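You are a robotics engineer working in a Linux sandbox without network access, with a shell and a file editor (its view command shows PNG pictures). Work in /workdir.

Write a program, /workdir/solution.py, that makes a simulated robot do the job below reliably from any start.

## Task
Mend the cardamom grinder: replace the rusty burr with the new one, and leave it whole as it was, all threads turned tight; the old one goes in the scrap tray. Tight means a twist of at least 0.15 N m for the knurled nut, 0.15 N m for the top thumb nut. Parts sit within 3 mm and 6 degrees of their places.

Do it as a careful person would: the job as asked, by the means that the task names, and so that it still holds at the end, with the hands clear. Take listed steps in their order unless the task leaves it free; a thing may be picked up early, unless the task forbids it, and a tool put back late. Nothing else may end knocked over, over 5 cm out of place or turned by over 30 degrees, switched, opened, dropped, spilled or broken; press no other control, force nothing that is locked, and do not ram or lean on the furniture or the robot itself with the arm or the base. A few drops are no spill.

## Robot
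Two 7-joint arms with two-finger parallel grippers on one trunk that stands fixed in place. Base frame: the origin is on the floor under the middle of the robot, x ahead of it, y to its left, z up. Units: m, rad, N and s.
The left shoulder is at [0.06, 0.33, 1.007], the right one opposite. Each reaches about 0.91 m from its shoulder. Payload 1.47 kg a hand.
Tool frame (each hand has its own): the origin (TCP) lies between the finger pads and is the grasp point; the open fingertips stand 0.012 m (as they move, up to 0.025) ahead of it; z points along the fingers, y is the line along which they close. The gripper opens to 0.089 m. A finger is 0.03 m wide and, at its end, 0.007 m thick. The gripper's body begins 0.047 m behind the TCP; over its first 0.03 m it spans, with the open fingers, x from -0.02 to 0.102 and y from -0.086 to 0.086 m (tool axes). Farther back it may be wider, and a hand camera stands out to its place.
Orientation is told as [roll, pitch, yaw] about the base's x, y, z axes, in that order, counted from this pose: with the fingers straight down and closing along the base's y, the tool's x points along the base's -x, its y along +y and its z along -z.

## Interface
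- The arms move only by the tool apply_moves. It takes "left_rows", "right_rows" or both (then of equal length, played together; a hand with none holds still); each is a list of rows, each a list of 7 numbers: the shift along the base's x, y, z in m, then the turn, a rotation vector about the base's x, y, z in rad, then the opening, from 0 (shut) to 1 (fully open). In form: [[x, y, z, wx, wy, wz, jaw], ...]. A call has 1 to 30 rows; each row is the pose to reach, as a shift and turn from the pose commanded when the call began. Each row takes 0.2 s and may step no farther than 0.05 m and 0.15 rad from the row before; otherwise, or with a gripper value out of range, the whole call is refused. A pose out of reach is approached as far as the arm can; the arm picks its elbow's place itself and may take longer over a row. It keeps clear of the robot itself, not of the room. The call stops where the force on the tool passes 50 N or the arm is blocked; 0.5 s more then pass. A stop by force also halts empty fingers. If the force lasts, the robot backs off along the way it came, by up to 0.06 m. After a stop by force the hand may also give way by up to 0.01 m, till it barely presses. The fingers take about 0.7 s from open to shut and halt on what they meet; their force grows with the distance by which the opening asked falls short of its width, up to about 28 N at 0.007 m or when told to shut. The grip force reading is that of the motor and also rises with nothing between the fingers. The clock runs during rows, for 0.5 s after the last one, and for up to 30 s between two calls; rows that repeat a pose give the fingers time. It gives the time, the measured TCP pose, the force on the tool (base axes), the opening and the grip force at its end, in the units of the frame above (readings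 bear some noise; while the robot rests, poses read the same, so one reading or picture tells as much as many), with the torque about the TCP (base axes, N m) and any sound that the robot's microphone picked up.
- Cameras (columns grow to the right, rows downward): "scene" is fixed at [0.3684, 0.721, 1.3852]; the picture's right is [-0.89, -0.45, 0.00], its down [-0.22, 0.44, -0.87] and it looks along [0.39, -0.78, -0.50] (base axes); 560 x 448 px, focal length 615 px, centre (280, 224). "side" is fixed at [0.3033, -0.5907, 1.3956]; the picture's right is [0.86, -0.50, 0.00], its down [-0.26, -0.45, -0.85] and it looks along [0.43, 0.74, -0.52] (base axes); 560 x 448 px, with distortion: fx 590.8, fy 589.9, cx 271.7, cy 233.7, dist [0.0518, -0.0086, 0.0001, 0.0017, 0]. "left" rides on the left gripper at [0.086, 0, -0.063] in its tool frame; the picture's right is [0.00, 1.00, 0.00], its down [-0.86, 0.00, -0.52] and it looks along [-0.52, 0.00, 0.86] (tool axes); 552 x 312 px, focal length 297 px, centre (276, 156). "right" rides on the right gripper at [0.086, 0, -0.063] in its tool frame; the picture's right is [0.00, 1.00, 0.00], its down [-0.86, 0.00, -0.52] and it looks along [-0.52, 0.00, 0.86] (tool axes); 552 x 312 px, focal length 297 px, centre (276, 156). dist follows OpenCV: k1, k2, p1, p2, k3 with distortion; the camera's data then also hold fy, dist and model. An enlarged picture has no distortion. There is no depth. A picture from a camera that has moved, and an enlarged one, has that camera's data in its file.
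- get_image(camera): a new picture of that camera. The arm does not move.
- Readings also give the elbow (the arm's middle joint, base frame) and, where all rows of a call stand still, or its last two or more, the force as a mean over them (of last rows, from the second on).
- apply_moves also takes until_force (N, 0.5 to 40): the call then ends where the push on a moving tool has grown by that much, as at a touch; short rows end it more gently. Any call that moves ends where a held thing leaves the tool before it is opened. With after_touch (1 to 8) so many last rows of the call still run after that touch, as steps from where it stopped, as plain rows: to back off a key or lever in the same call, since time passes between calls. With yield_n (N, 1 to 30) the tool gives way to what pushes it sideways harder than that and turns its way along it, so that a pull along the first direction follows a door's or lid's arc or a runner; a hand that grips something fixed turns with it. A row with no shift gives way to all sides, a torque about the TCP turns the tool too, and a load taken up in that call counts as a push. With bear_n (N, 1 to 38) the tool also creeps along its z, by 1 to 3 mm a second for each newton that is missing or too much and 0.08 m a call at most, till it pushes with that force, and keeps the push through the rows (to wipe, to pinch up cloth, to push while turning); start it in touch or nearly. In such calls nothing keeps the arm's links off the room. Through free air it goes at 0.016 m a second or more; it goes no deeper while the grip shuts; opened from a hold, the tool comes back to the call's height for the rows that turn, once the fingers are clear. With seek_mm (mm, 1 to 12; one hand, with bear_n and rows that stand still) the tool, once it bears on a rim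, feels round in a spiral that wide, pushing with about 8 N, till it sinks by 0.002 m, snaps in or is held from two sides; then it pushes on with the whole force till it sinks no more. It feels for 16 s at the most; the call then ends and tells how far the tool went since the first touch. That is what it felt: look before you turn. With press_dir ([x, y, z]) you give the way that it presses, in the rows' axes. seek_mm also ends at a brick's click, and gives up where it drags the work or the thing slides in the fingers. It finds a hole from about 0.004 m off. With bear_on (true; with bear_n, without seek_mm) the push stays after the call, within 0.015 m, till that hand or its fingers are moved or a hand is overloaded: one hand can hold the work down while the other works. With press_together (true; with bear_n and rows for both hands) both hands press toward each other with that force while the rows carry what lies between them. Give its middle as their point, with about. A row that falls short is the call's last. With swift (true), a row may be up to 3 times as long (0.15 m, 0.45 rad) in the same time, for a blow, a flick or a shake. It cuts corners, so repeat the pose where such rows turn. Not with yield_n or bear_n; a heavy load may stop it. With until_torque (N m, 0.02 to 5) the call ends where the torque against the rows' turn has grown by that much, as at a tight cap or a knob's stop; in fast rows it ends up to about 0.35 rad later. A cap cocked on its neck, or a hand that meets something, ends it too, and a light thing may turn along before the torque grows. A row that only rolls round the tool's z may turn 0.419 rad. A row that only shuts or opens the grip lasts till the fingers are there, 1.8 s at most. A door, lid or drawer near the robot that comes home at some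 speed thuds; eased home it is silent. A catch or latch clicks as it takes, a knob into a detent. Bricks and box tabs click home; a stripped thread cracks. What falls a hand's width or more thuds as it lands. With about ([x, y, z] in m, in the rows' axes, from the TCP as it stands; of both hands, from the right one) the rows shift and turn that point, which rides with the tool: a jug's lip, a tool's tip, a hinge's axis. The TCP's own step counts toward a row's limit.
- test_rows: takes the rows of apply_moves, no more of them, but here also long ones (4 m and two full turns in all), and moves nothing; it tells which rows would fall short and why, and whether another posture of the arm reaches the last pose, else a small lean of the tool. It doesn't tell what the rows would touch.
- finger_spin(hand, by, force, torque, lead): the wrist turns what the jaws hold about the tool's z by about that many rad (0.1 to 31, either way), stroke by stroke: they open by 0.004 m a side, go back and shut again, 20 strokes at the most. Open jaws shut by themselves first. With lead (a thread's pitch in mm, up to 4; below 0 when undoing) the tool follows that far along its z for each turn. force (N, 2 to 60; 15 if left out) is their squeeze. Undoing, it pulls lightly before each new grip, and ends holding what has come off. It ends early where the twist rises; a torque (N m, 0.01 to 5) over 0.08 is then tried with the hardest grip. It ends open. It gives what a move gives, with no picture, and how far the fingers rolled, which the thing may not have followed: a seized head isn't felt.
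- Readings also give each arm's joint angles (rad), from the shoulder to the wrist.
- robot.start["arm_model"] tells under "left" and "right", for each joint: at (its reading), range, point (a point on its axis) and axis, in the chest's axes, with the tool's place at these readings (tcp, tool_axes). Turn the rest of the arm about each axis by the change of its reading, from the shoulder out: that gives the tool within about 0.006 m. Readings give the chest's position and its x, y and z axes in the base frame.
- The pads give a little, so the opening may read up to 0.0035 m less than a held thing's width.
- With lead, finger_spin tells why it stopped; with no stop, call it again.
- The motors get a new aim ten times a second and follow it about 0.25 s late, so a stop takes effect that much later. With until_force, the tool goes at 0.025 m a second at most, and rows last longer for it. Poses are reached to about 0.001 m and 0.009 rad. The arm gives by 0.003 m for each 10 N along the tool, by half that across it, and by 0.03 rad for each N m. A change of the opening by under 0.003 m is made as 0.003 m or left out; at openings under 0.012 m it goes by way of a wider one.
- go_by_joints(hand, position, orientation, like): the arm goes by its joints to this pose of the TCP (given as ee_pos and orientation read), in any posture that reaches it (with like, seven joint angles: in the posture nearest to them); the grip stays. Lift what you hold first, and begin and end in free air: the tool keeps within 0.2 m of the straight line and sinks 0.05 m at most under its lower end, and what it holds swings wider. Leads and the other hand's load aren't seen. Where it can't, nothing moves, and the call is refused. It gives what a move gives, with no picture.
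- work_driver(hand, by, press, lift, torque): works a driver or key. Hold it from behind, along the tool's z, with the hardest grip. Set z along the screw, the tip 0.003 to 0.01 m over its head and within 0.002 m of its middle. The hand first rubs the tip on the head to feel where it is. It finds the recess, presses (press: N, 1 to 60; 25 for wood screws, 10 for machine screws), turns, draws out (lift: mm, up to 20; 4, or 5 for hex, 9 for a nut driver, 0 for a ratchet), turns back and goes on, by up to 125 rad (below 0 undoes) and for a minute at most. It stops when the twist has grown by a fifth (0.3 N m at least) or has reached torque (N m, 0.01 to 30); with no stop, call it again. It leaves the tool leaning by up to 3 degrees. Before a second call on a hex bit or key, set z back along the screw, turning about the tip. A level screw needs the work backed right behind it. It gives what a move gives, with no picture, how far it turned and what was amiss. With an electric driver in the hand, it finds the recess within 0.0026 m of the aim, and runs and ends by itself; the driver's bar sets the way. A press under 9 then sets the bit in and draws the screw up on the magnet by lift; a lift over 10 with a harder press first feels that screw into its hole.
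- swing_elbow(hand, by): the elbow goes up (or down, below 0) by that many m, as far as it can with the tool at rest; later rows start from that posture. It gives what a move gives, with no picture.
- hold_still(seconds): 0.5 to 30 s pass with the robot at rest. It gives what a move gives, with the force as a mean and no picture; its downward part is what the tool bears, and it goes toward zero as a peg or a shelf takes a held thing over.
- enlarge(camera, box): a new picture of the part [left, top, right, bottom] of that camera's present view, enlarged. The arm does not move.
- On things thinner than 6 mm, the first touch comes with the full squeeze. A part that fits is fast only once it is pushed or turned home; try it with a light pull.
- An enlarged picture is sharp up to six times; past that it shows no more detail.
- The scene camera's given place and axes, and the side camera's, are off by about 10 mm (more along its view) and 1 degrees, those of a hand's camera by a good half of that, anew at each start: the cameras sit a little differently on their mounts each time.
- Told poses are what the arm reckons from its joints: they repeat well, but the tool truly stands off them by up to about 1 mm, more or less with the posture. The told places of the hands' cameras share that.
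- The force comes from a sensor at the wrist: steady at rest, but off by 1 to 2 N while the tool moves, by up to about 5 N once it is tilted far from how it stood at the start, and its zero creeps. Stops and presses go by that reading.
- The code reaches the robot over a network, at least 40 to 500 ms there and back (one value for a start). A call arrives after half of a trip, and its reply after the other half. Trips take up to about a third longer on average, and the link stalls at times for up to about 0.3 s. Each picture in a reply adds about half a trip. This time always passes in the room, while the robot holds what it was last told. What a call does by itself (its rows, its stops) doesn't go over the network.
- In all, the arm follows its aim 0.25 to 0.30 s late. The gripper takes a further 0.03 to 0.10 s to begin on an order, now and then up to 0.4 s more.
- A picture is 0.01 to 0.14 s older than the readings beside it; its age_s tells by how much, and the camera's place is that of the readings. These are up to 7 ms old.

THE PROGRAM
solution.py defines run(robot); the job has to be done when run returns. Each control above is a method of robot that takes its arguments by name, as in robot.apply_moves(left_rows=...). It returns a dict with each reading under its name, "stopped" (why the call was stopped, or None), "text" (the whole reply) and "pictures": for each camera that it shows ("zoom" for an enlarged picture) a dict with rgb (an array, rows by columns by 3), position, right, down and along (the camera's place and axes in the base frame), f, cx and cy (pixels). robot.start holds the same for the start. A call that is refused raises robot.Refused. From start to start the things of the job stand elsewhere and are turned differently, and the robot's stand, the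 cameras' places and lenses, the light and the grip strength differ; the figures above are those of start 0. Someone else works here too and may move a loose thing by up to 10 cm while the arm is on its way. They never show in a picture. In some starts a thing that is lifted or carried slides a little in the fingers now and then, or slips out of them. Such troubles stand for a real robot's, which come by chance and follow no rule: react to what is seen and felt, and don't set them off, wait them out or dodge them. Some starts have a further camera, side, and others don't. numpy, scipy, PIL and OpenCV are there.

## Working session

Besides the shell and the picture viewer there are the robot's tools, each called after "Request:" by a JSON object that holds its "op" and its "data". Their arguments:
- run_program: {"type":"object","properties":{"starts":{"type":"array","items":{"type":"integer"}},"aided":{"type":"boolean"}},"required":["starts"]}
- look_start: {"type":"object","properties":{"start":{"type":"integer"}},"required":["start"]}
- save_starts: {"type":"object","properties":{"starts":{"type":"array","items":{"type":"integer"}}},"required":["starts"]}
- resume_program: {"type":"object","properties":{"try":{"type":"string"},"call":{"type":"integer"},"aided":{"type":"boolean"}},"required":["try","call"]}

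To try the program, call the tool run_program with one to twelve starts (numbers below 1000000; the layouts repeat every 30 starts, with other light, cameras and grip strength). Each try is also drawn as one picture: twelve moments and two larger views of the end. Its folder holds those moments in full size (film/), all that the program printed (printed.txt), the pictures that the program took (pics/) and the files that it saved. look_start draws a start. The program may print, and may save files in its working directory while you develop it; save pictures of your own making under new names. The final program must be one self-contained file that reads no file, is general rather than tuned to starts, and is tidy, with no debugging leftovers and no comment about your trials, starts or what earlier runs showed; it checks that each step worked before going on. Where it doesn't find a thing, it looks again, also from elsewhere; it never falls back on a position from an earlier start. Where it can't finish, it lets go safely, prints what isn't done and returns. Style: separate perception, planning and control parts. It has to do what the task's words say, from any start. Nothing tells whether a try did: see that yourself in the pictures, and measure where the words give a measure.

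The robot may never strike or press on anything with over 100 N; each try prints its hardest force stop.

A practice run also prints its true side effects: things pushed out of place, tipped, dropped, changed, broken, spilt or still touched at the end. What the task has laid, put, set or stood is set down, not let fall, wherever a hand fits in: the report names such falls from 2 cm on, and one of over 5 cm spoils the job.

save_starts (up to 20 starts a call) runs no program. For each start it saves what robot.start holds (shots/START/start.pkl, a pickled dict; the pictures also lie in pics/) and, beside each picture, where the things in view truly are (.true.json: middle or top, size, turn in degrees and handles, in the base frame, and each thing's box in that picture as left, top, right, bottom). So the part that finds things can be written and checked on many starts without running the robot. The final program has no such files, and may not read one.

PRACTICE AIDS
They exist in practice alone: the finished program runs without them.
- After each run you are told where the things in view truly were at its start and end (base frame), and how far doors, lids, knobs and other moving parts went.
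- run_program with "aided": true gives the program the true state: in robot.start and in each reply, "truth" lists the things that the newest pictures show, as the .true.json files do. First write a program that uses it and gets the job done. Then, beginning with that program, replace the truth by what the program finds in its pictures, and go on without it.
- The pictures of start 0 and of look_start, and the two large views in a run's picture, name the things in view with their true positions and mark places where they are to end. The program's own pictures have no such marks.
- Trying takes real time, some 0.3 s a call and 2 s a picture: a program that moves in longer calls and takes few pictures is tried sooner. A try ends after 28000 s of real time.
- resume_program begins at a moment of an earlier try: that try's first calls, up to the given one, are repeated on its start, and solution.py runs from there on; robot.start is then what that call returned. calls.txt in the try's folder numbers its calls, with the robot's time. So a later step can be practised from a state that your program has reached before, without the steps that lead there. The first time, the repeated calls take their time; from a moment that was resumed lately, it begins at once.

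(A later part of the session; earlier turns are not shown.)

```bash
cd /workdir && cat lg.sh build.sh && ls dev && cat dev/harness*.py | head -120
```

```text
#!/bin/sh
# lg.sh run [from-pattern] : compact log without the strokes
sed -n "/${2:-##}/,\$p" /workdir/runs/$1/log.txt | grep -v 'unscrew\|run_down>regrip' | sed 's/stopped in row \([0-9]*\) (left hand)/STOP\1/; s/the force on the tool changed/force/; s/ q7=[^ ]*//; s/[a-z_]*>\([a-z_]*>[a-z_]* \)/\1/; s/[a-z_]*>\([a-z_]*>[a-z_]* \)/\1/; s/[a-z_]*>\([a-z_]*>[a-z_]* \)/\1/; s/, / /g; s/\([^0-9]\)0\./\1./g; s/   */ /g' | cut -c1-${3:-170}
#!/bin/sh
# build.sh            -> final solution.py ; build.sh dev [extra.py] -> with logging harness (+ experiment)
cd /workdir; cat src/*.py > solution.py
[ "$1" = dev ] && cat dev/harness.py $2 $3 >> solution.py
python3 -c "import ast;ast.parse(open('solution.py').read())" && python3 -B -c "import solution" && wc -l solution.py
aided.py
ba.py
dims.py
e1.py
e2.py
e3.py
e4.py
e5.py
ed.py
eng.py
harness.py
kin.py
layouts.py
lib0.py
lib1.py
mkresume.py
mounts.pkl
recs.py
t_cal.py
t_col.py
t_col2.py
t_hand.py
t_held.py
t_mc.py
t_neg.py
t_one.py
t_plan.py
v1.py
v2.py
x_hand.py
x_inj.py
x_resume.py
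x_survey.py
x_thread.py


# ------------------------------------------------------------------ dev harness
import pickle, sys, time, traceback, inspect
_run = run
_N = {'cardamom grinder body': None, 'top thumb nut': THUMB_NUT, 'grinder crank': CRANK, 'knurled nut': KNURLED_NUT,
      'grinder hopper': HOPPER, 'grinding ring': RING, 'rusty burr': RUSTY_BURR, 'new burr': NEW_BURR}
_NAME = {v: k for k, v in _N.items()}
_C = {p: np.array([0.0305 * (p is CRANK), 0, {CRANK: .030, HOPPER: .058, KNURLED_NUT: .01}.get(p, p.height) / 2]) for p in _NAME if p}
class Spy:
    def __init__(s, robot):
        s.r, s.start, s.Refused = robot, robot.start, robot.Refused
        s.T = {t['name']: t for t in robot.start.get('truth', [])}; s.rec = []; s.job = None; s.last = {}; s.n = 0; s.t = 0; s.cpu = time.process_time()
    def where(s):
        return '>'.join(f.function for f in inspect.stack(0)[::-1] if f.function in WHERE)[-48:]
    def cmp(s, part, f):
        t = s.T.get(_NAME[part])
        if not t or not AIDED: return np.round(f.p, 4), round(np.degrees(f.yaw), 1), round(np.degrees(f.tilt), 1)
        c = f.out(_C[part]) if part else f.p
        e = (c - t['centre']) * 1000
        if not part: e[2] = (c[2] - .737) * 1000
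        return f"e={np.round(e, 1)} yaw={np.degrees(f.yaw):.1f}/{t['yaw']} tilt={np.degrees(f.tilt):.1f}/{t['tilt']}"
    def diffs(s):
        j = s.job; sc = j.scene
        now = {None: sc.body} if sc.body else {}
        now.update(sc.loose)
        if sc.body: now.update(sc.stack)
        for p, f in now.items():
            if s.last.get(p) is not f:
                s.last[p] = f; print('      ~', p.name if p else 'body', 'stack' if p in sc.stack else '', s.cmp(p, sc.place_of(p) if p else f), np.round(f.p * 1000, 1) if p in sc.stack else '')
        if j.load and s.last.get('load') is not j.load:
            s.last['load'] = j.load; print('      ~ load', j.load.part.name, np.round(j.load.in_hand.p * 1000, 1), s.cmp(j.load.part, j.arm.tool * j.load.in_hand))
    def __getattr__(s, name):
        fn = getattr(s.r, name)
        def call(**k):
            s.diffs(); cpu = time.process_time() - s.cpu; s.n += 1
            r = fn(**k); j = s.job; s.t = r.get('time', s.t)
            old = dict(s.T)
            for t in r.get('truth', []): s.T[t['name']] = t
            if r.get('pictures'):
                pic = dict(list(r['pictures'].values())[0]); pic['rgb'] = cv2.imencode('.jpg', pic['rgb'], [cv2.IMWRITE_JPEG_QUALITY, 98, cv2.IMWRITE_JPEG_SAMPLING_FACTOR, cv2.IMWRITE_JPEG_SAMPLING_FACTOR_444])[1]
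                fr = lambda f: f and (f.p, f.R)
                s.rec.append(dict(tag=s.where(), n=s.n, pic=pic, w=j.arm.opening, T=dict(s.T), mount=fr(j.camera.mount), load=j.load and (j.load.part.name, fr(j.load.in_hand)),
                    body=fr(j.scene.body), mat=fr(j.scene.mat), halves=j.scene.mat_halves, tray=fr(j.scene.tray), stack={p.name: fr(f) for p, f in j.scene.stack.items()}, loose={p.name: fr(f) for p, f in j.scene.loose.items()}))
                print(f'{s.n} pic{len(s.rec) - 1} {s.where()}' + (f' cpu={cpu:.1f}' if cpu > .5 else ''))
            elif 'left_ee_pos' in r:
                ex = [l[:60] for l in r['text'].split('\n') if l and not l.startswith(('left', 'right_', 'time', 'chest'))]
                ch = [f"{n[-5:]}{t['centre'] if 'centre' in t else t['top']}y{t['yaw']:.0f}t{t.get('tilt')}" for n, t in s.T.items() if n in old and t != old[n] and (n in _N or n == 'scrap tray')]
                print(f"{s.n} t={s.t} {s.where()} r{len(k.get('left_rows', []))} p={r['left_ee_pos']} q7={r['left_joint angles'][6]} F={r['left_force']} Mz={r['left_moment'][2]} w={r['left_grip_width']}", *ch, *ex, f'cpu={cpu:.1f}' if cpu > .5 else '')
            s.cpu = time.process_time(); return r
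        return call
WHERE = {n for c in (Job, Arm) for n in vars(c)} - {'play', 'move', 'persist', 'work', 'look', 'take', '__init__', 'fly'}
def _logged(name):
    f = globals()[name]
    def g(*a, **k):
        r = f(*a, **k)
        if isinstance(r, Fit): print(f'      {name} sup={r.support:.2f} n={r.count}')
        elif name == 'calibrate': print('      mount', np.round(r[0].p * 1000, 1), np.round(np.degrees(Rotation.from_matrix(r[0].R).as_rotvec()), 2), 'miss', round(r[2], 2))
        elif name == 'plan_pick': print('      pick', r and (np.round(r.pose.p, 3), round(r.pose.heading, 2), r.pose.lean, float(r.handle.width), r.serves))
        else: print('     ', name, r if not isinstance(r, dict) else {p.name: (np.round(v.foot[:2], 3).tolist(), round(v.heading, 2)) for p, v in r.items()})
        return r
    globals()[name] = g
for _n in ('track', 'find_loose', 'find_grinder', 'calibrate', 'plan_parking', 'plan_scrapping', 'ground_flaws', 'plan_pick'): _logged(_n)
SNAPS = {}; RESUME = None
_PN = {p.name: p for p in _NAME if p}
def _fr(f): return f and (f.p.tolist(), f.R.tolist())
def _snap(j):
    sc, a = j.scene, j.arm
    return dict(n=a.robot.n, body=_fr(sc.body), mat=_fr(sc.mat), tray=_fr(sc.tray), halves=sc.mat_halves.tolist(), stack={p.name: _fr(f) for p, f in sc.stack.items()},
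        loose={p.name: _fr(f) for p, f in sc.loose.items()}, mount=_fr(j.camera.mount), gains=j.camera.gains.tolist(), aim=(a.aim.p.tolist(), float(a.aim.heading), float(a.aim.lean)), drift=a.drift.tolist(), jaw=float(a.jaw),
        yaws={p.name: y for p, y in j.yaws.items()}, done=[(s, p.name) for s, p in j.done], T=a.robot.T, f=j.camera.whole.f)
def _restore(j):
    S = RESUME; sc, a = j.scene, j.arm; F = lambda x: x and Frame(*x)
    sc.body, sc.mat, sc.tray, sc.mat_halves = F(S['body']), F(S['mat']), F(S['tray']), np.array(S['halves'])
    sc.stack = {_PN[n]: F(f) for n, f in S['stack'].items()}; sc.loose = {_PN[n]: F(f) for n, f in S['loose'].items()}
    j.camera.mount, j.camera.gains = F(S['mount']), np.array(S['gains']); a.aim = Pose(np.array(S['aim'][0]), *S['aim'][1:]); a.drift = np.array(S['drift']); a.jaw = S['jaw']
    j.yaws = {_PN[n]: y for n, y in S['yaws'].items()}; j.done = [(s, _PN[n]) for s, n in S['done']]; a.robot.T.update(S['T']); a.robot.n += S['n']
_persist = Job.persist
def _persist2(j, step, part):
    key = f'{step.__name__} {part.name}'
    if (step.__name__, part) in j.done: return
    SNAPS[key] = _snap(j); print('##', key, 'call', j.arm.robot.n); _persist(j, step, part)
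Job.persist = _persist2
def run(robot):
    global AIDED
    AIDED = 'truth' in robot.start
    out = sys.stdout; sys.stdout = open('log.txt', 'w', buffering=1); np.set_printoptions(suppress=True, precision=4)
    spy = Spy(robot)
    if RESUME:
        spy.start = dict(robot.hold_still(seconds=.5), pictures=robot.get_image(camera='left')['pictures']); spy.n = 2; Job.get_bearings = _restore
    init = Job.__init__
    def init2(self, r): spy.job = self; init(self, r)
    Job.__init__ = init2
    try: _run(spy); spy.diffs()
    except Exception: traceback.print_exc(file=sys.stdout); traceback.print_exc(file=out, limit=-2)
    pickle.dump(spy.rec, open('rec.pkl', 'wb')); pickle.dump(SNAPS, open('snaps.pkl', 'wb')); sys.stdout.close(); sys.stdout = out
    print(*[l[:110] for l in open('log.txt') if l.startswith(('Trouble', 'Stopped', 'Not done', 'The '))][-8:], 't =', spy.t, sep='')
```

```bash
cd /workdir && wc -l runs/025_*/log.txt
```

```text
   687 runs/025_start0/log.txt
   274 runs/025_start31/log.txt
   194 runs/025_start33/log.txt
   285 runs/025_start42/log.txt
   846 runs/025_start5/log.txt
  2286 total
```

```bash
cd /workdir && grep -n 'body\[' runs/025_start0/log.txt | cut -c1-260 | sed 's/, / /g' | head -30; cat dev/x_inj.py
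```

```text
128:63 t=145.4 remove>take_off>unscrew r14 p=[0.7281 0.1359 0.8987] q7=2.599 F=[0.0 0.4 0.2] Mz=0.0 w=0.0336  body[0.728 0.136 0.82]y-127t0  ring[0.728 0.136 0.816]y-127t0 opper[0.728 0.136 0.842]y-127t0 d nut[0.728 0.136 0.877]y-167t0  burr[0.728,
278:141 t=317.6 fit>put_on>slide_down>seek r2 p=[0.724 0.137 0.8559] q7=0.014 F=[0.2 0.8 1.5] Mz=-0.02 w=0.0164  body[0.727 0.136 0.82]y-128t0  burr[0.726 0.136 0.821]y51t0  ring[0.615 0.053 0.748]y-128t0 crank[0.671 0.262 0.752]y18t0 d nut[0.61 0
389:196 t=406.6 fit>put_on>slide_down>lower r11 p=[0.726 0.1355 0.9041] q7=-0.01 F=[0.5 0.4 -3.6] Mz=-0.01 w=0.0336  body[0.726 0.135 0.82]y-128t0  burr[0.726 0.136 0.82]y44t0  ring[0.725 0.135 0.816]y-121t0 opper[0.725 0.135 0.842]y68t0 d nut[0.72
411:217 t=476.7 fit>fasten>screw_home>run_down r25 p=[0.7266 0.1353 0.8971] q7=-1.723 F=[-3.0 0.3 0.4] Mz=-0.12 w=0.034  body[0.727 0.135 0.82]y-128t0 opper[0.726 0.135 0.842]y67t0 d nut[0.727 0.135 0.876]y16t0 stopped in row 18 (left hand): the torq
415:220 t=483.7 fit>fasten>screw_home>tighten r2 p=[0.7266 0.1355 0.8959] q7=2.58 F=[-0.2 0.0 0.5] Mz=0.06 w=0.0332  body[0.726 0.135 0.82]y-128t0 
416:221 t=484.7 fit>fasten>screw_home>tighten r2 p=[0.7266 0.1356 0.8959] q7=2.515 F=[0.2 0.7 0.3] Mz=-0.02 w=0.0323  body[0.727 0.135 0.82]y-128t0 d nut[0.727 0.135 0.876]y16t0 
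441:241 t=510.2 fit>fasten>square_up>loosen>yield_sideways r1 p=[0.7264 0.1356 0.8965] q7=-1.501 F=[1.7 -0.1 0.3] Mz=-0.03 w=0.0328  body[0.726 0.135 0.82]y-128t0 d nut[0.726 0.135 0.876]y-3t0 
442:242 t=514.0 fit>fasten>square_up>loosen r16 p=[0.7268 0.135 0.8967] q7=1.494 F=[0.1 0.6 0.6] Mz=0.01 w=0.0316  body[0.727 0.135 0.82]y-128t0 d nut[0.727 0.135 0.876]y140t0 
468:259 t=540.9 fit>fasten>square_up>screw_home>run_down r3 p=[0.7266 0.1352 0.8971] q7=1.873 F=[0.2 0.2 0.1] Mz=-0.04 w=0.0336  body[0.726 0.135 0.82]y-128t0 d nut[0.726 0.135 0.876]y89t0 
478:268 t=554.6 fit>fasten>square_up>screw_home>tighten r2 p=[0.7267 0.1349 0.8966] q7=2.414 F=[-0.9 -0.1 0.3] Mz=-0.03 w=0.0328  body[0.727 0.135 0.82]y-128t0 d nut[0.727 0.135 0.876]y8t0 
569:312 t=616.9 fit>put_on>start_thread r10 p=[0.7264 0.1352 0.9246] q7=-1.145 F=[4.1 -1.9 -0.1] Mz=0.01 w=0.0237  body[0.726 0.135 0.82]y-128t0 d nut[0.726 0.135 0.876]y-1t0 b nut[0.726 0.135 0.909]y14t0 
579:321 t=639.9 fit>fasten>screw_home>run_down r14 p=[0.7242 0.1356 0.9237] q7=-2.632 F=[-1.1 -1.9 0.2] Mz=-0.02 w=0.0237  body[0.726 0.136 0.82]y-128t0  ring[0.725 0.135 0.816]y-121t0 crank[0.703 0.114 0.894]y-137t7 d nut[0.726 0.136 0.876]y-1t0 b
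586:328 t=665.5 fit>fasten>screw_home>run_down r14 p=[0.7238 0.136 0.9206] q7=-2.625 F=[-1.8 -2.0 0.2] Mz=0.0 w=0.0237  body[0.725 0.136 0.82]y-128t0  burr[0.725 0.136 0.82]y43t0  ring[0.725 0.136 0.816]y-121t0 crank[0.701 0.116 0.895]y-142t3 d nut
627:363 t=733.6 fit>fasten>square_up>crank_round r5 p=[0.6638 0.1036 0.9233] q7=0.73 F=[0.5 -6.7 0.3] Mz=-0.04 w=0.0172  body[0.72 0.136 0.82]y-131t0  burr[0.72 0.137 0.82]y40t0  ring[0.72 0.136 0.816]y-124t0 opper[0.72 0.137 0.842]y49t0 crank[0.69
640:372 t=754.3 fit>fasten>square_up>crank_round r5 p=[0.6595 0.1097 0.9214] q7=0.67 F=[-0.6 -6.4 0.4] Mz=-0.02 w=0.0172  body[0.716 0.137 0.82]y-134t0  burr[0.716 0.138 0.82]y37t0  ring[0.715 0.137 0.816]y-127t0 opper[0.715 0.138 0.842]y46t0 crank
653:381 t=773.3 fit>fasten>square_up>crank_round r4 p=[0.6536 0.1138 0.9206] q7=0.62 F=[0.2 -5.7 0.0] Mz=-0.01 w=0.0176  body[0.712 0.138 0.82]y-137t0  burr[0.712 0.139 0.82]y35t0  ring[0.712 0.138 0.816]y-130t0 opper[0.712 0.138 0.842]y43t0 crank[
666:390 t=792.7 fit>fasten>square_up>crank_round r4 p=[0.6497 0.1187 0.9204] q7=0.578 F=[-0.4 -6.5 0.1] Mz=-0.04 w=0.0176  body[0.709 0.139 0.82]y-139t0  burr[0.709 0.14 0.82]y32t0  ring[0.708 0.139 0.816]y-132t0 opper[0.708 0.14 0.842]y41t0 crank[

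_inj = {}
def _key(j): return _inj.setdefault('key', tuple(float(x) for x in np.round(j.arm.robot.T[_NAME[None]]['centre'][:2], 2)))
_OFF = {(0.73, 0.14): {'hopper': .25, 'crank': .2}, (0.71, 0.1): {'hopper': -.2, 'crank': -.25}}
_put_on = Job.put_on
def _put_on2(j, yaw):
    p = j.load.part; off = _OFF.get(_key(j), {}).get(p.name, 0.0); print('INJ', p.name, off)
    _inj['shift'] = p not in _inj; _inj[p] = 1
    return _put_on(j, yaw + off)
Job.put_on = _put_on2
_sg = Job.sight_grinder
def _sg2(j, view):
    _sg(j, view)
    if _inj.pop('shift', 0):
        d = {RING: 3.0, KNURLED_NUT: 2.0}.get(j.load.part, 1.8) * MM * level(len(_inj) * 2.1); print('INJ shift', d * 1e3); j.scene.body = j.scene.body.moved(d)
Job.sight_grinder = _sg2
_work = Job.work
def _drop(j, spot, ground):
    a, sc, part = j.arm, j.scene, j.load.part
    heading = easiest(spot.yaw - j.load.askew, spot.foot)
    pose = j.load.resting_pose(spot.foot, heading); j.travel(pose.shifted(UP * .075))
    foot = (a.aim.frame * j.load.in_hand).out(part.middle)
    tipped = Pose(np.zeros(3), heading, 1.0 if pose.lean < .4 else -.3); tipped = tipped.shifted(foot - (tipped.frame * j.load.in_hand).out(part.middle) - UP * .025)
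    j.travel(tipped); j.let_go(); j.rise(a.aim.p[2] + .05); j.look(spot.foot, .12)
    c = np.array(a.robot.T[_NAME[part]]['centre']); sc.loose[part] = Frame.upright((*(c - _C[part])[:2], sc.mat.p[2]))
def _work2(j):
    if _key(j) in _OFF: return _work(j)
    j.get_bearings(); sc = j.scene
    for v in j.overviews(): pass
    Job.set_down = _drop
    for part in (*reversed(ABOVE_BURR), RUSTY_BURR, NEW_BURR):
        try: j.take(part); j.park()
        except (Mishap, Stuck) as e: print('Trouble', part.name, e); j.load = None; j.rise()
    for v in j.overviews(): pass
    for part in _PN.values():
        c = np.array(j.arm.robot.T[_NAME[part]]['centre']); print('The', part.name, c, j.arm.robot.T[_NAME[part]]['tilt'])
        if c[2] < .7: continue
        for h, lean in ((0.0, 0.0), (0.9, .55)):
            try: j.travel(Pose(c + UP * .10, azimuth(c) + h, lean), .05); j.look(c, .06)
            except Mishap as e: print('x', e)
Job.work = _work2
```

```bash
cd /workdir && ./lg.sh 025_start0 '## fit crank' 230 | grep -v 'pic[0-9]\|track sup' | head -110
```

```text
## fit crank call 282
 pick (array([.643 .252 .763]) np.float64(.32) .0 .022 True)
 ~ body e=[ .2 -.2 -.6] yaw=52.0/-128.0 tilt=.1/0 
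 ~ knurled nut stack e=[ .3 -.2 -.2] yaw=52.0/-1.0 tilt=.5/0 [ .2 -.3 134.4]
283 t=573.0 pick_up>travel r6 p=[.6432 .2526 .8335] F=[-.1 .4 .9] Mz=-.03 w=.0349 cpu=.7
 ~ crank e=[ 1.1 .3 -.3] yaw=18.4/18.0 tilt=.1/0 
285 t=574.4 pick_up>reach_down r2 p=[.6424 .2531 .7771] F=[.0 .3 .1] Mz=-.01 w=.0349 
286 t=576.0 reach_down>lower r5 p=[.6425 .2528 .7632] F=[-.4 .4 .2] Mz=-.02 w=.0349 
287 t=577.4 pick_up>shut_on r1 p=[.6425 .2529 .7632] F=[-.2 .5 .3] Mz=-.02 w=.022 
 ~ load crank [ .3 . 25.6] e=[ 1.1 .6 -.3] yaw=18.4/18.0 tilt=.1/0
288 t=578.9 fit>pick_up r4 p=[.6422 .2531 .8133] F=[.1 .2 -.4] Mz=-.02 w=.022 crank[.671 .263 .802]y18t0 
INJ crank .2
289 t=584.0 put_on>travel r22 p=[.7267 .1353 .9436] F=[.0 .0 -.3] Mz=-.02 w=.022 crank[.703 .115 .931]y-139t3 
INJ shift [1.799 .0605 . ]
 ~ body e=[ 2.2 -.1 -.6] yaw=52.0/-128.0 tilt=.0/0 
 ~ load crank [ .4 . 26. ] e=[1.1 . 1.3] yaw=-138.9/-139.0 tilt=.5/3
291 t=585.4 fit>put_on r1 p=[.729 .1363 .9327] F=[-.1 .3 -.2] Mz=-.02 w=.022 crank[.706 .115 .92]y-138t3 
292 t=586.9 slide_down>lower r10 p=[.729 .1369 .9296] F=[.1 .4 .6] Mz=-.02 w=.022 crank[.706 .116 .917]y-138t3 STOP4: force 
 ~ load crank [ .4 . 25.9] e=[ .5 -.7 .5] yaw=-138.2/-138.0 tilt=.0/3
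294 t=588.3 slide_down>lower r9 p=[.7291 .1367 .9296] F=[-.2 .4 .4] Mz=-.02 w=.022 STOP3: force 
 ~ load crank [ .3 . 25.9] e=[ .6 -.9 .4] yaw=-138.2/-138.0 tilt=.6/3
296 t=594.1 slide_down>seek r2 p=[.7272 .1348 .9068] F=[-.1 .3 .7] Mz=-.03 w=.022 crank[.704 .114 .896]y-138t0 the left tool went since the first touch: [-.0021 -.0016 STOP2: it sank and bears again or is 
297 t=594.9 slide_down>lower r1 p=[.7272 .1348 .9068] F=[-.9 .6 3.0] Mz=-.02 w=.022 
298 t=596.0 let_go>open r1 p=[.7272 .135 .9034] F=[.0 .2 .2] Mz=-.02 w=.0351 crank[.703 .114 .894]y-138t7 
 ~ crank stack e=[3.4 .6 1.4] yaw=-138.1/-138.0 tilt=.0/7 [ . . 144.]
299 t=597.1 fit>rise r2 p=[.7254 .1354 .9426] F=[-.1 .2 -.1] Mz=-.02 w=.0349 crank[.704 .114 .894]y-137t7 
300 t=597.9 sight_on_shaft>travel r1 p=[.7273 .1369 .9454] F=[-.3 .2 .1] Mz=-.02 w=.0351 
## fit thumb nut call 301
 pick (array([ .614 -.016 .763]) np.float64(-.63) .0 .024 True)
 ~ body e=[ .2 -.3 -.6] yaw=52.1/-128.0 tilt=.0/0 
 ~ crank stack e=[-.6 -1.2 2.4] yaw=-137.7/-137.0 tilt=4.1/7 [ -.8 . 147.2]
302 t=602.0 pick_up>travel r14 p=[.6132 -.0147 .8311] F=[.0 .2 -.2] Mz=-.02 w=.0379 
 ~ thumb nut e=[ .8 .1 -.2] yaw=-36.1/62.0 tilt=.1/0 
304 t=603.3 pick_up>reach_down r2 p=[.6141 -.0161 .7867] F=[.1 .2 .3] Mz=-.02 w=.0379 
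305 t=605.5 reach_down>lower r8 p=[.6137 -.0158 .7626] F=[.1 .2 .2] Mz=-.02 w=.0379 
306 t=606.8 pick_up>shut_on r1 p=[.614 -.0159 .7631] F=[.1 .3 .3] Mz=-.02 w=.0237 b nut[.613 -.016 .748]y63t0 
 ~ load thumb nut [-.3 . 26.9] e=[ .8 .1 -1.2] yaw=-36.1/63.0 tilt=.1/0
307 t=608.2 fit>pick_up r4 p=[.6137 -.0158 .8128] F=[-.2 .1 -.6] Mz=-.03 w=.0237 b nut[.613 -.015 .797]y63t0 
INJ thumb nut .0
308 t=611.3 put_on>travel r12 p=[.7279 .1347 .9451] F=[-.5 .2 .2] Mz=-.02 w=.0237 b nut[.727 .135 .93]y82t0 
INJ shift [-.9605 1.5223 . ]
 ~ body e=[-.5 1.5 -.6] yaw=52.0/-128.0 tilt=.1/0 
 ~ load thumb nut [-1.2 -.1 26.5] e=[ .5 -.4 -1.2] yaw=-16.7/82.0 tilt=.0/0
310 t=612.6 fit>put_on r1 p=[.7266 .1367 .9339] F=[-.2 .2 -.3] Mz=-.01 w=.0237 b nut[.726 .137 .918]y82t1 
311 t=614.3 slide_down>lower r4 p=[.7268 .1352 .9248] F=[2.2 -1.4 -.1] Mz=-.02 w=.0237 burr[.726 .136 .82]y43t0 b nut[.727 .135 .909]y83t0 STOP4: force 
312 t=616.9 put_on>start_thread r10 p=[.7264 .1352 .9246] F=[4.1 -1.9 -.1] Mz=.01 w=.0237 body[.726 .135 .82]y-128t0 d nut[.726 .135 .876]y-1t0 b nut[.726 .135 .909]y14t0 
313 t=618.9 start_thread>tug r5 p=[.7264 .1352 .9246] F=[.9 -.1 .1] Mz=-.05 w=.0237 b nut[.726 .135 .909]y14t0 STOP5: force 
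314 t=619.7 start_thread>tug r1 p=[.7263 .1353 .9247] F=[3.7 -1.5 -.3] Mz=-.05 w=.0237 opper[.726 .136 .842]y52t0 b nut[.726 .135 .909]y14t0 
315 t=621.4 let_go>open r1 p=[.7263 .1352 .9246] F=[.3 .6 .1] Mz=-.02 w=.0368 b nut[.726 .135 .909]y14t0 
 ~ thumb nut stack e=[ .3 1.6 -.1] yaw=-85.2/14.0 tilt=.1/0 [ . . 162.]
316 t=622.2 screw_home>reach_for_nut r1 p=[.7253 .137 .9252] F=[.1 .5 .2] Mz=-.01 w=.0368 
318 t=629.3 screw_home>run_down r14 p=[.7254 .1357 .9249] F=[-.5 -2.1 .9] Mz=.01 w=.0239 crank[.703 .114 .894]y-137t7 b nut[.726 .135 .908]y57t0 burr[.725 -.078 .756]y-147t0 
320 t=634.8 run_down>yield_sideways r1 p=[.7248 .1368 .9247] F=[-.1 .0 .3] Mz=-.02 w=.0237 
321 t=639.9 screw_home>run_down r14 p=[.7242 .1356 .9237] F=[-1.1 -1.9 .2] Mz=-.02 w=.0237 body[.726 .136 .82]y-128t0 ring[.725 .135 .816]y-121t0 crank[.703 .114 .894]y-137t7 d nut[.726 .136 .876]y-1t0 b nut[.726 .136 .907]y104t0 
323 t=648.0 screw_home>run_down r14 p=[.7249 .1358 .9232] F=[-.7 -2.3 .0] Mz=-.01 w=.0237 opper[.725 .136 .842]y52t0 b nut[.726 .136 .906]y151t0 
325 t=653.4 run_down>yield_sideways r1 p=[.7245 .137 .923] F=[-.6 .1 .9] Mz=.0 w=.0237 
326 t=657.0 screw_home>run_down r14 p=[.724 .1356 .922] F=[-.4 -2.4 .0] Mz=-.01 w=.0237 crank[.702 .115 .895]y-140t5 b nut[.726 .136 .906]y-162t0 
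328 t=665.5 screw_home>run_down r14 p=[.7238 .136 .9206] F=[-1.8 -2.0 .2] Mz=.0 w=.0237 body[.725 .136 .82]y-128t0 burr[.725 .136 .82]y43t0 ring[.725 .136 .816]y-121t0 crank[.701 .116 .895]y-142t3 d nut[.725 .136 .876]y-1t0 b nut[
330 t=673.5 screw_home>run_down r14 p=[.724 .1361 .9203] F=[-1.2 -2.1 .1] Mz=-.01 w=.0237 crank[.701 .117 .895]y-143t1 b nut[.725 .136 .904]y-67t0 
332 t=681.0 screw_home>run_down r7 p=[.7258 .136 .9204] F=[5.3 -1.7 .1] Mz=-.01 w=.0237 crank[.701 .117 .896]y-143t0 b nut[.725 .136 .903]y148t0 
333 t=683.9 screw_home>run_down r25 p=[.725 .136 .92] F=[.5 .2 .1] Mz=-.1 w=.0237 ring[.724 .136 .816]y-121t0 crank[.701 .117 .896]y-142t0 d nut[.725 .136 .876]y0t0 b nut[.725 .136 .903]y81t0 STOP12: the torque grew by the amount 
 ~ thumb nut stack e=[ 1.3 .6 -.1] yaw=52.0/81.0 tilt=.1/0 [ . . 156.]
334 t=685.0 tighten>open r1 p=[.725 .136 .92] F=[-.2 .1 .1] Mz=-.03 w=.0336 
335 t=688.6 fit>regrip>shut_on r12 p=[.7247 .1364 .9202] F=[-1.8 1.8 .0] Mz=.0 w=.0237 
336 t=689.6 screw_home>tighten r2 p=[.7248 .1364 .9202] F=[-3.3 1.8 .3] Mz=.1 w=.0237 crank[.701 .117 .896]y-143t0 b nut[.725 .136 .903]y78t0 
337 t=690.7 screw_home>tighten r2 p=[.7249 .1364 .9202] F=[-2.8 1.4 .5] Mz=.13 w=.0237 b nut[.725 .136 .903]y74t0 
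338 t=691.7 screw_home>tighten r2 p=[.725 .1363 .9202] F=[-2.6 1.7 .4] Mz=.17 w=.0237 b nut[.725 .136 .903]y71t0 
339 t=692.8 screw_home>tighten r2 p=[.7253 .1361 .9202] F=[-.3 .9 -.1] Mz=.18 w=.0237 ring[.725 .136 .816]y-121t0 b nut[.725 .136 .903]y70t0 
340 t=693.8 screw_home>tighten r2 p=[.7253 .136 .9202] F=[-.2 -.2 .2] Mz=.26 w=.0237 crank[.701 .117 .896]y-144t0 b nut[.725 .136 .903]y68t0 
341 t=694.9 screw_home>tighten r2 p=[.7253 .1359 .9202] F=[-.3 .0 -.3] Mz=.18 w=.0237 crank[.701 .118 .896]y-144t0 
342 t=695.9 screw_home>tighten r2 p=[.7254 .1358 .9202] F=[.0 .2 .2] Mz=.2 w=.0237 d nut[.725 .136 .876]y-1t0 b nut[.725 .136 .903]y67t0 
343 t=697.0 screw_home>tighten r2 p=[.7253 .1358 .9202] F=[-.3 .1 -.1] Mz=.15 w=.0239 
344 t=698.0 screw_home>tighten r2 p=[.7253 .1358 .9202] F=[.2 .1 .0] Mz=.11 w=.0239 
345 t=699.0 screw_home>tighten r2 p=[.7255 .1357 .9201] F=[-.8 .3 .2] Mz=.13 w=.0239 
346 t=700.1 screw_home>tighten r2 p=[.7256 .1356 .92] F=[-.3 -.3 .2] Mz=.1 w=.0239 
347 t=701.1 screw_home>tighten r2 p=[.7256 .1356 .92] F=[-.8 -.2 -.1] Mz=.08 w=.0237 crank[.701 .118 .896]y-145t0 
348 t=702.2 screw_home>tighten r2 p=[.7255 .1355 .92] F=[-.7 .0 .3] Mz=.05 w=.0237 
349 t=703.2 screw_home>tighten r2 p=[.7255 .1355 .92] F=[-.7 .1 .3] Mz=.09 w=.0237 b nut[.725 .136 .903]y66t0 
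350 t=704.2 screw_home>tighten r2 p=[.7254 .1354 .92] F=[1.5 -1.6 .0] Mz=.15 w=.0237 
351 t=705.3 screw_home>tighten r2 p=[.7254 .136 .92] F=[-.8 .0 .3] Mz=.2 w=.0237 crank[.7 .118 .896]y-145t0 
352 t=709.1 screw_home>tighten r16 p=[.7247 .1361 .9202] F=[.5 .0 .0] Mz=.06 w=.0237 crank[.7 .118 .896]y-146t0 b nut[.725 .136 .903]y64t0 
353 t=713.8 fit>regrip>shut_on r16 p=[.7251 .1361 .9202] F=[-.1 .3 .1] Mz=-.01 w=.0237 
354 t=718.2 screw_home>tighten r19 p=[.7248 .136 .9204] F=[.9 .7 .0] Mz=.04 w=.0237 crank[.7 .119 .896]y-146t0 d nut[.725 .136 .876]y-2t0 b nut[.725 .136 .903]y63t0 
355 t=719.2 screw_home>open r1 p=[.7247 .136 .9203] F=[.2 .3 -.3] Mz=-.02 w=.0368 
The thumb nut is tight: .29 N m.
356 t=720.3 yaw_error>rise r2 p=[.7248 .1358 .9527] F=[.5 .3 .4] Mz=-.02 w=.0368 
357 t=722.2 sight_on_shaft>travel r6 p=[.7249 .1354 .9447] F=[.2 .1 .1] Mz=-.01 w=.034 
 ~ body e=[ .8 -.4 -.8] yaw=51.8/-128.0 tilt=.1/0 
 ~ crank stack e=[-1.5 -2.4 1.2] yaw=-145.5/-146.0 tilt=.5/0 [ -2.4 .6 146.3]
359 t=728.0 crank_round>travel r23 p=[.6719 .0986 .9451] F=[.0 .2 .0] Mz=-.03 w=.0308 
360 t=728.8 crank_round>reach_down r1 p=[.6719 .0986 .9417] F=[.2 .1 -.1] Mz=-.02 w=.0308 
361 t=730.9 it>reach_down>lower r7 p=[.6715 .0983 .9231] F=[.2 .2 .3] Mz=-.02 w=.0308 
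362 t=731.9 crank_round>shut_on r1 p=[.6712 .0987 .923] F=[-1.4 1.2 .6] Mz=.0 w=.0172 crank[.7 .118 .896]y-146t0 d nut[.725 .136 .876]y-1t0 
363 t=733.6 square_up>crank_round r5 p=[.6638 .1036 .9233] F=[.5 -6.7 .3] Mz=-.04 w=.0172 body[.72 .136 .82]y-131t0 burr[.72 .137 .82]y40t0 ring[.72 .136 .816]y-124t0 opper[.72 .137 .842]y49t0 crank[.694 .121 .896]y-150t0 d nut[.7
364 t=735.0 crank_round>open r1 p=[.6637 .1037 .9234] F=[.1 -.2 .3] Mz=-.02 w=.0312 
365 t=736.7 crank_round>rise r1 p=[.6647 .1102 .9521] F=[.1 .2 .2] Mz=-.03 w=.0312 
366 t=742.9 sight_on_shaft>travel r23 p=[.7244 .1342 .9453] F=[.0 .3 .3] Mz=-.02 w=.0351 
 ~ body e=[ 1.1 .4 -.8] yaw=48.6/-131.0 tilt=.1/0 
 ~ crank stack e=[ .8 -.3 -.5] yaw=-150.1/-150.0 tilt=.1/0 [ -.1 -.3 144.2]
368 t=748.7 crank_round>travel r24 p=[.6658 .1054 .9452] F=[.2 .4 .3] Mz=-.02 w=.0312 
369 t=749.5 crank_round>reach_down r1 p=[.6661 .1056 .9397] F=[.2 .0 .2] Mz=-.02 w=.0312 
370 t=751.6 it>reach_down>lower r7 p=[.6662 .105 .9215] F=[.3 .3 .2] Mz=-.03 w=.0312 
371 t=752.6 crank_round>shut_on r1 p=[.6662 .1049 .9214] F=[.3 .2 .2] Mz=-.03 w=.0176 
372 t=754.3 square_up>crank_round r5 p=[.6595 .1097 .9214] F=[-.6 -6.4 .4] Mz=-.02 w=.0172 body[.716 .137 .82]y-134t0 burr[.716 .138 .82]y37t0 ring[.715 .137 .816]y-127t0 opper[.715 .138 .842]y46t0 crank[.688 .124 .896]y-154t0 d n
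373 t=755.7 crank_round>open r1 p=[.6595 .1098 .9213] F=[.2 .4 .4] Mz=-.02 w=.03 crank[.688 .124 .896]y-155t0 
374 t=756.6 crank_round>rise r1 p=[.6605 .1164 .9495] F=[.2 .2 -.5] Mz=-.02 w=.03 
375 t=762.2 sight_on_shaft>travel r23 p=[.7209 .1366 .9452] F=[.2 .6 -.1] Mz=-.02 w=.0351 
 ~ body e=[ .5 .2 -.6] yaw=45.7/-134.0 tilt=.0/0 
 ~ crank stack e=[ .5 -.4 -1.3] yaw=-154.2/-155.0 tilt=.4/0 [ -.7 .1 143. ]
377 t=768.0 crank_round>travel r24 p=[.658 .1093 .9446] F=[.4 .1 .5] Mz=-.01 w=.03 
```

```bash
cd /workdir && ./lg.sh 025_start5 '## fit thumb' 200 | grep -v 'pic[0-9]\|track sup\|travel\|rise\|reach_down\|tighten r2 ' | sed -n '18,90p'
```

```text
334 t=681.3 slide_down>seek r2 p=[.7147 .0991 .9245] F=[.7 -1.0 .5] Mz=-.04 w=.0236 burr[.715 .1 .82]y68t0 crank[.702 .071 .894]y-114t7 b nut[.715 .099 .909]y130t0 the left tool went since the first t
335 t=682.7 slide_down>lower r2 p=[.7147 .0991 .9245] F=[.3 -.2 .6] Mz=-.03 w=.0236 STOP2: force 
336 t=685.4 put_on>start_thread r10 p=[.7146 .0989 .9243] F=[-1.9 1.9 .9] Mz=.01 w=.0236 b nut[.715 .099 .909]y62t0 
337 t=687.3 start_thread>tug r5 p=[.7146 .0989 .9243] F=[.1 .6 -1.7] Mz=-.03 w=.0236 STOP5: force 
338 t=688.2 start_thread>tug r1 p=[.7146 .0989 .9243] F=[.9 -.2 -.4] Mz=-.04 w=.0236 
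339 t=689.3 let_go>open r1 p=[.715 .0979 .9243] F=[.5 .0 .2] Mz=-.01 w=.0365 
 ~ thumb nut stack e=[-.5 1.7 -.4] yaw=-88.5/62.0 tilt=.1/0 [ . . 162.]
340 t=690.4 screw_home>reach_for_nut r2 p=[.7145 .1017 .9245] F=[.1 -.3 -.1] Mz=-.04 w=.0369 
342 t=695.3 run_down>yield_sideways r1 p=[.7139 .1004 .9247] F=[-.3 -2.4 .3] Mz=-.01 w=.0236 
343 t=696.2 run_down>yield_sideways r1 p=[.714 .1004 .9247] F=[-2.9 -.9 .3] Mz=-.03 w=.0236 
344 t=697.1 run_down>yield_sideways r1 p=[.7139 .1004 .9247] F=[.4 -.8 .1] Mz=-.03 w=.0236 
345 t=702.2 screw_home>run_down r14 p=[.7133 .0992 .9235] F=[-1.2 -2.3 .5] Mz=.0 w=.0236 body[.714 .099 .82]y-76t0 burr[.714 .1 .82]y68t0 ring[.714 .1 .816]y-72t0 opper[.714 .099 .842]y-77t0 d nut[.71
347 t=710.5 screw_home>run_down r14 p=[.7129 .0996 .9233] F=[.6 -2.9 .0] Mz=.0 w=.0236 body[.714 .099 .82]y-76t0 d nut[.714 .099 .876]y106t0 b nut[.714 .099 .907]y153t0 
349 t=716.1 run_down>yield_sideways r1 p=[.7136 .1002 .9237] F=[.1 -.7 2.3] Mz=-.01 w=.0236 
350 t=720.9 screw_home>run_down r14 p=[.7132 .0998 .9227] F=[-.3 -1.9 3.0] Mz=.01 w=.0236 body[.714 .1 .82]y-76t0 d nut[.714 .1 .876]y106t0 b nut[.714 .1 .906]y-160t0 
352 t=729.0 screw_home>run_down r14 p=[.7131 .0998 .9211] F=[-.9 -2.3 .1] Mz=.0 w=.0236 crank[.7 .072 .895]y-118t5 b nut[.714 .1 .906]y-113t0 tray[.605 -.137 .748]y-164t0 
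354 t=738.1 screw_home>run_down r14 p=[.7131 .0999 .9199] F=[-.9 -2.0 .1] Mz=.01 w=.0236 opper[.714 .1 .842]y-77t0 crank[.7 .072 .895]y-119t3 b nut[.714 .1 .905]y-66t0 
356 t=746.9 screw_home>run_down r14 p=[.7134 .1 .92] F=[2.4 -3.3 1.5] Mz=.01 w=.0236 crank[.7 .073 .895]y-119t1 b nut[.714 .1 .904]y-21t0 
358 t=755.4 screw_home>run_down r7 p=[.7141 .0996 .9191] F=[3.7 -2.0 .3] Mz=.02 w=.0236 opper[.713 .1 .842]y-77t0 crank[.7 .073 .896]y-119t0 b nut[.714 .1 .903]y-166t0 
359 t=758.4 screw_home>run_down r25 p=[.7133 .0994 .919] F=[.5 .1 .0] Mz=-.14 w=.0236 ring[.714 .101 .816]y-72t0 crank[.699 .073 .896]y-119t0 b nut[.714 .1 .903]y126t0 STOP12: the torque grew by the a
 ~ thumb nut stack e=[ .6 .7 -.4] yaw=-76.6/126.0 tilt=.1/0 [ . . 156.]
360 t=759.5 tighten>open r1 p=[.7133 .0994 .919] F=[.5 .3 -.1] Mz=-.02 w=.0346 crank[.7 .073 .896]y-119t0 
361 t=763.4 fit>regrip>shut_on r12 p=[.7138 .0996 .9193] F=[2.5 .8 .0] Mz=.05 w=.0236 ring[.714 .1 .816]y-72t0 crank[.699 .073 .896]y-119t0 
378 t=785.0 screw_home>tighten r16 p=[.7139 .1001 .9191] F=[-1.4 2.0 .0] Mz=.11 w=.0236 crank[.698 .074 .896]y-122t0 d nut[.714 .1 .876]y105t0 b nut[.714 .1 .903]y111t0 
379 t=789.7 fit>regrip>shut_on r16 p=[.714 .0999 .9191] F=[2.1 .5 .1] Mz=.03 w=.0236 
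380 t=794.2 screw_home>tighten r19 p=[.7142 .1002 .919] F=[1.1 1.8 -.1] Mz=.08 w=.0236 ring[.714 .1 .816]y-72t0 crank[.698 .074 .896]y-123t0 b nut[.714 .1 .903]y110t0 
381 t=795.4 screw_home>open r1 p=[.7132 .0995 .919] F=[.3 .0 .0] Mz=-.02 w=.0365 
The thumb nut is tight: .22 N m.
 ~ body e=[ .2 .2 -.9] yaw=-76.8/-77.0 tilt=.0/0 
 ~ crank stack e=[-.8 -2.4 2. ] yaw=-121.5/-123.0 tilt=.9/0 [ 2. -1.7 147. ]
388 t=809.4 crank_round>shut_on r1 p=[.6788 .0434 .9228] F=[-1.7 1.0 .5] Mz=.03 w=.0171 crank[.698 .074 .896]y-122t0 b nut[.714 .1 .903]y111t0 
389 t=811.4 square_up>crank_round r6 p=[.692 .0374 .9231] F=[-2.4 1.5 .7] Mz=.1 w=.0171 crank[.704 .071 .896]y-110t0 d nut[.714 .1 .876]y117t0 b nut[.714 .1 .903]y123t0 
390 t=812.5 crank_round>open r1 p=[.6934 .0372 .9227] F=[.3 .1 .0] Mz=-.02 w=.0312 
396 t=825.2 screw_home>run_down r25 p=[.7134 .1002 .9189] F=[-.8 1.7 .1] Mz=-.17 w=.0236 crank[.704 .071 .896]y-111t0 d nut[.714 .1 .876]y116t0 b nut[.714 .1 .903]y122t0 STOP2: the torque grew by the 
 ~ thumb nut stack e=[ .2 .1 -.4] yaw=-76.8/122.0 tilt=.0/0 [ . . 156.]
397 t=826.3 fit>tighten>open r1 p=[.7134 .1002 .9189] F=[.0 -.1 .0] Mz=-.02 w=.0346 crank[.704 .071 .896]y-110t0 
398 t=828.2 sten>regrip>shut_on r3 p=[.7135 .1002 .919] F=[.3 .1 -.1] Mz=-.03 w=.0236 
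415 t=849.8 screw_home>tighten r16 p=[.7136 .1001 .9189] F=[-1.2 .0 .1] Mz=.13 w=.0236 crank[.702 .072 .896]y-115t0 d nut[.714 .1 .876]y113t0 b nut[.714 .1 .903]y114t0 
416 t=854.5 sten>regrip>shut_on r16 p=[.7139 .1001 .9191] F=[-.7 .4 .2] Mz=.08 w=.0236 
417 t=859.0 screw_home>tighten r19 p=[.7136 .1001 .9192] F=[-.7 .0 .4] Mz=.13 w=.0236 crank[.701 .073 .896]y-116t0 b nut[.714 .1 .903]y113t0 
418 t=860.2 screw_home>open r1 p=[.7136 .1001 .9192] F=[.1 .2 .1] Mz=-.03 w=.0372 
The thumb nut is tight: .29 N m.
 ~ body e=[ .2 .2 -.9] yaw=-76.9/-77.0 tilt=.0/0 
 ~ crank stack e=[-.8 -2.3 1.2] yaw=-116.6/-116.0 tilt=.2/0 [ 2. -.8 146.2]
425 t=874.4 crank_round>shut_on r1 p=[.6853 .0413 .9224] F=[1.4 -.8 .0] Mz=-.05 w=.0171 d nut[.714 .1 .876]y112t0 
426 t=875.9 square_up>crank_round r4 p=[.6937 .0379 .9226] F=[-3.2 1.0 1.3] Mz=.05 w=.0171 crank[.705 .071 .896]y-109t0 d nut[.714 .1 .876]y119t0 b nut[.714 .1 .903]y120t0 
427 t=877.0 crank_round>open r1 p=[.6941 .0372 .9223] F=[.1 .0 .0] Mz=-.02 w=.0308 
433 t=889.0 screw_home>run_down r25 p=[.714 .0999 .9185] F=[.9 .5 .0] Mz=-.17 w=.0236 crank[.704 .071 .896]y-111t0 d nut[.714 .1 .876]y118t0 b nut[.714 .1 .903]y118t0 STOP2: the torque grew by the amo
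 ~ thumb nut stack e=[ .2 .2 -.4] yaw=-76.9/118.0 tilt=.0/0 [ . . 156.]
434 t=890.1 fit>tighten>open r1 p=[.7138 .0997 .9184] F=[.1 .1 .0] Mz=-.02 w=.0346 crank[.704 .071 .896]y-110t0 
435 t=891.6 sten>regrip>shut_on r3 p=[.7141 .0999 .9186] F=[.6 .2 -.2] Mz=-.06 w=.0236 b nut[.714 .1 .903]y119t0 
452 t=913.3 screw_home>tighten r16 p=[.714 .0998 .9186] F=[.2 .2 .0] Mz=.19 w=.0236 crank[.702 .072 .896]y-115t0 d nut[.714 .1 .876]y114t0 b nut[.714 .1 .903]y113t0 
453 t=918.0 sten>regrip>shut_on r16 p=[.7139 .0998 .9182] F=[-1.1 .3 .2] Mz=-.01 w=.0236 
454 t=922.5 screw_home>tighten r19 p=[.7142 .0998 .9187] F=[.9 -.4 -.1] Mz=.08 w=.0236 crank[.701 .072 .896]y-116t0 b nut[.714 .1 .903]y112t0 
455 t=923.6 screw_home>open r1 p=[.7142 .0998 .9187] F=[.3 .1 -.1] Mz=-.02 w=.0376 
The thumb nut is tight: .26 N m.
 ~ body e=[ .4 .3 -1. ] yaw=-77.1/-77.0 tilt=.0/0 
 ~ crank stack e=[.6 .8 2.8] yaw=-116.2/-116.0 tilt=.7/0 [ .2 .8 148. ]
462 t=937.6 crank_round>shut_on r1 p=[.6871 .0431 .9242] F=[1.3 -.5 .0] Mz=-.04 w=.0171 crank[.701 .073 .896]y-116t0 
463 t=939.4 square_up>crank_round r4 p=[.6946 .0401 .9241] F=[-3.0 1.3 .9] Mz=.02 w=.0171 opper[.714 .1 .842]y-78t0 crank[.705 .071 .896]y-109t0 d nut[.714 .1 .876]y120t0 b nut[.714 .1 .903]y119t0 
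464 t=940.5 crank_round>open r1 p=[.6956 .0398 .9239] F=[.3 .2 -.1] Mz=-.03 w=.0308 d nut[.714 .1 .876]y121t0 
470 t=952.7 screw_home>run_down r25 p=[.7138 .1 .9193] F=[.7 .3 .0] Mz=-.2 w=.0236 crank[.704 .072 .896]y-111t0 d nut[.714 .1 .876]y118t0 b nut[.714 .1 .903]y117t0 STOP2: the torque grew by the amount
 ~ thumb nut stack e=[ .5 .2 -.5] yaw=-77.1/117.0 tilt=.0/0 [ . . 156.]
471 t=953.8 fit>tighten>open r1 p=[.7137 .1 .9193] F=[.4 .0 .1] Mz=-.01 w=.0346 
472 t=955.3 sten>regrip>shut_on r3 p=[.7138 .1 .9196] F=[.5 -.2 .4] Mz=-.04 w=.0236 
489 t=976.9 screw_home>tighten r16 p=[.7138 .0999 .9195] F=[.5 -.5 .5] Mz=.12 w=.0236 crank[.702 .072 .896]y-115t0 d nut[.714 .1 .876]y115t0 b nut[.714 .1 .903]y112t0 burr[.604 -.136 .756]y-103t0 
490 t=981.6 sten>regrip>shut_on r16 p=[.7141 .0996 .9195] F=[-.2 -.1 -.3] Mz=.01 w=.0236 
491 t=986.1 screw_home>tighten r19 p=[.714 .0999 .9197] F=[1.2 -.1 -.1] Mz=.06 w=.0236 crank[.701 .072 .896]y-116t0 b nut[.714 .1 .903]y111t0 
492 t=987.3 screw_home>open r1 p=[.714 .0999 .9197] F=[.5 .3 .2] Mz=-.02 w=.0365 
The thumb nut is tight: .23 N m.
 ~ body e=[ .2 .2 -1.1] yaw=-77.3/-77.0 tilt=.0/0 
 ~ crank stack e=[1. 1.9 3.5] yaw=-116.0/-116.0 tilt=1.0/0 [ -.8 1.5 148.6]
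499 t=1001.5 crank_round>shut_on r1 p=[.6875 .0443 .9253] F=[1.3 -.4 .3] Mz=-.03 w=.0171 crank[.701 .073 .896]y-116t0 d nut[.714 .1 .876]y114t0 
```

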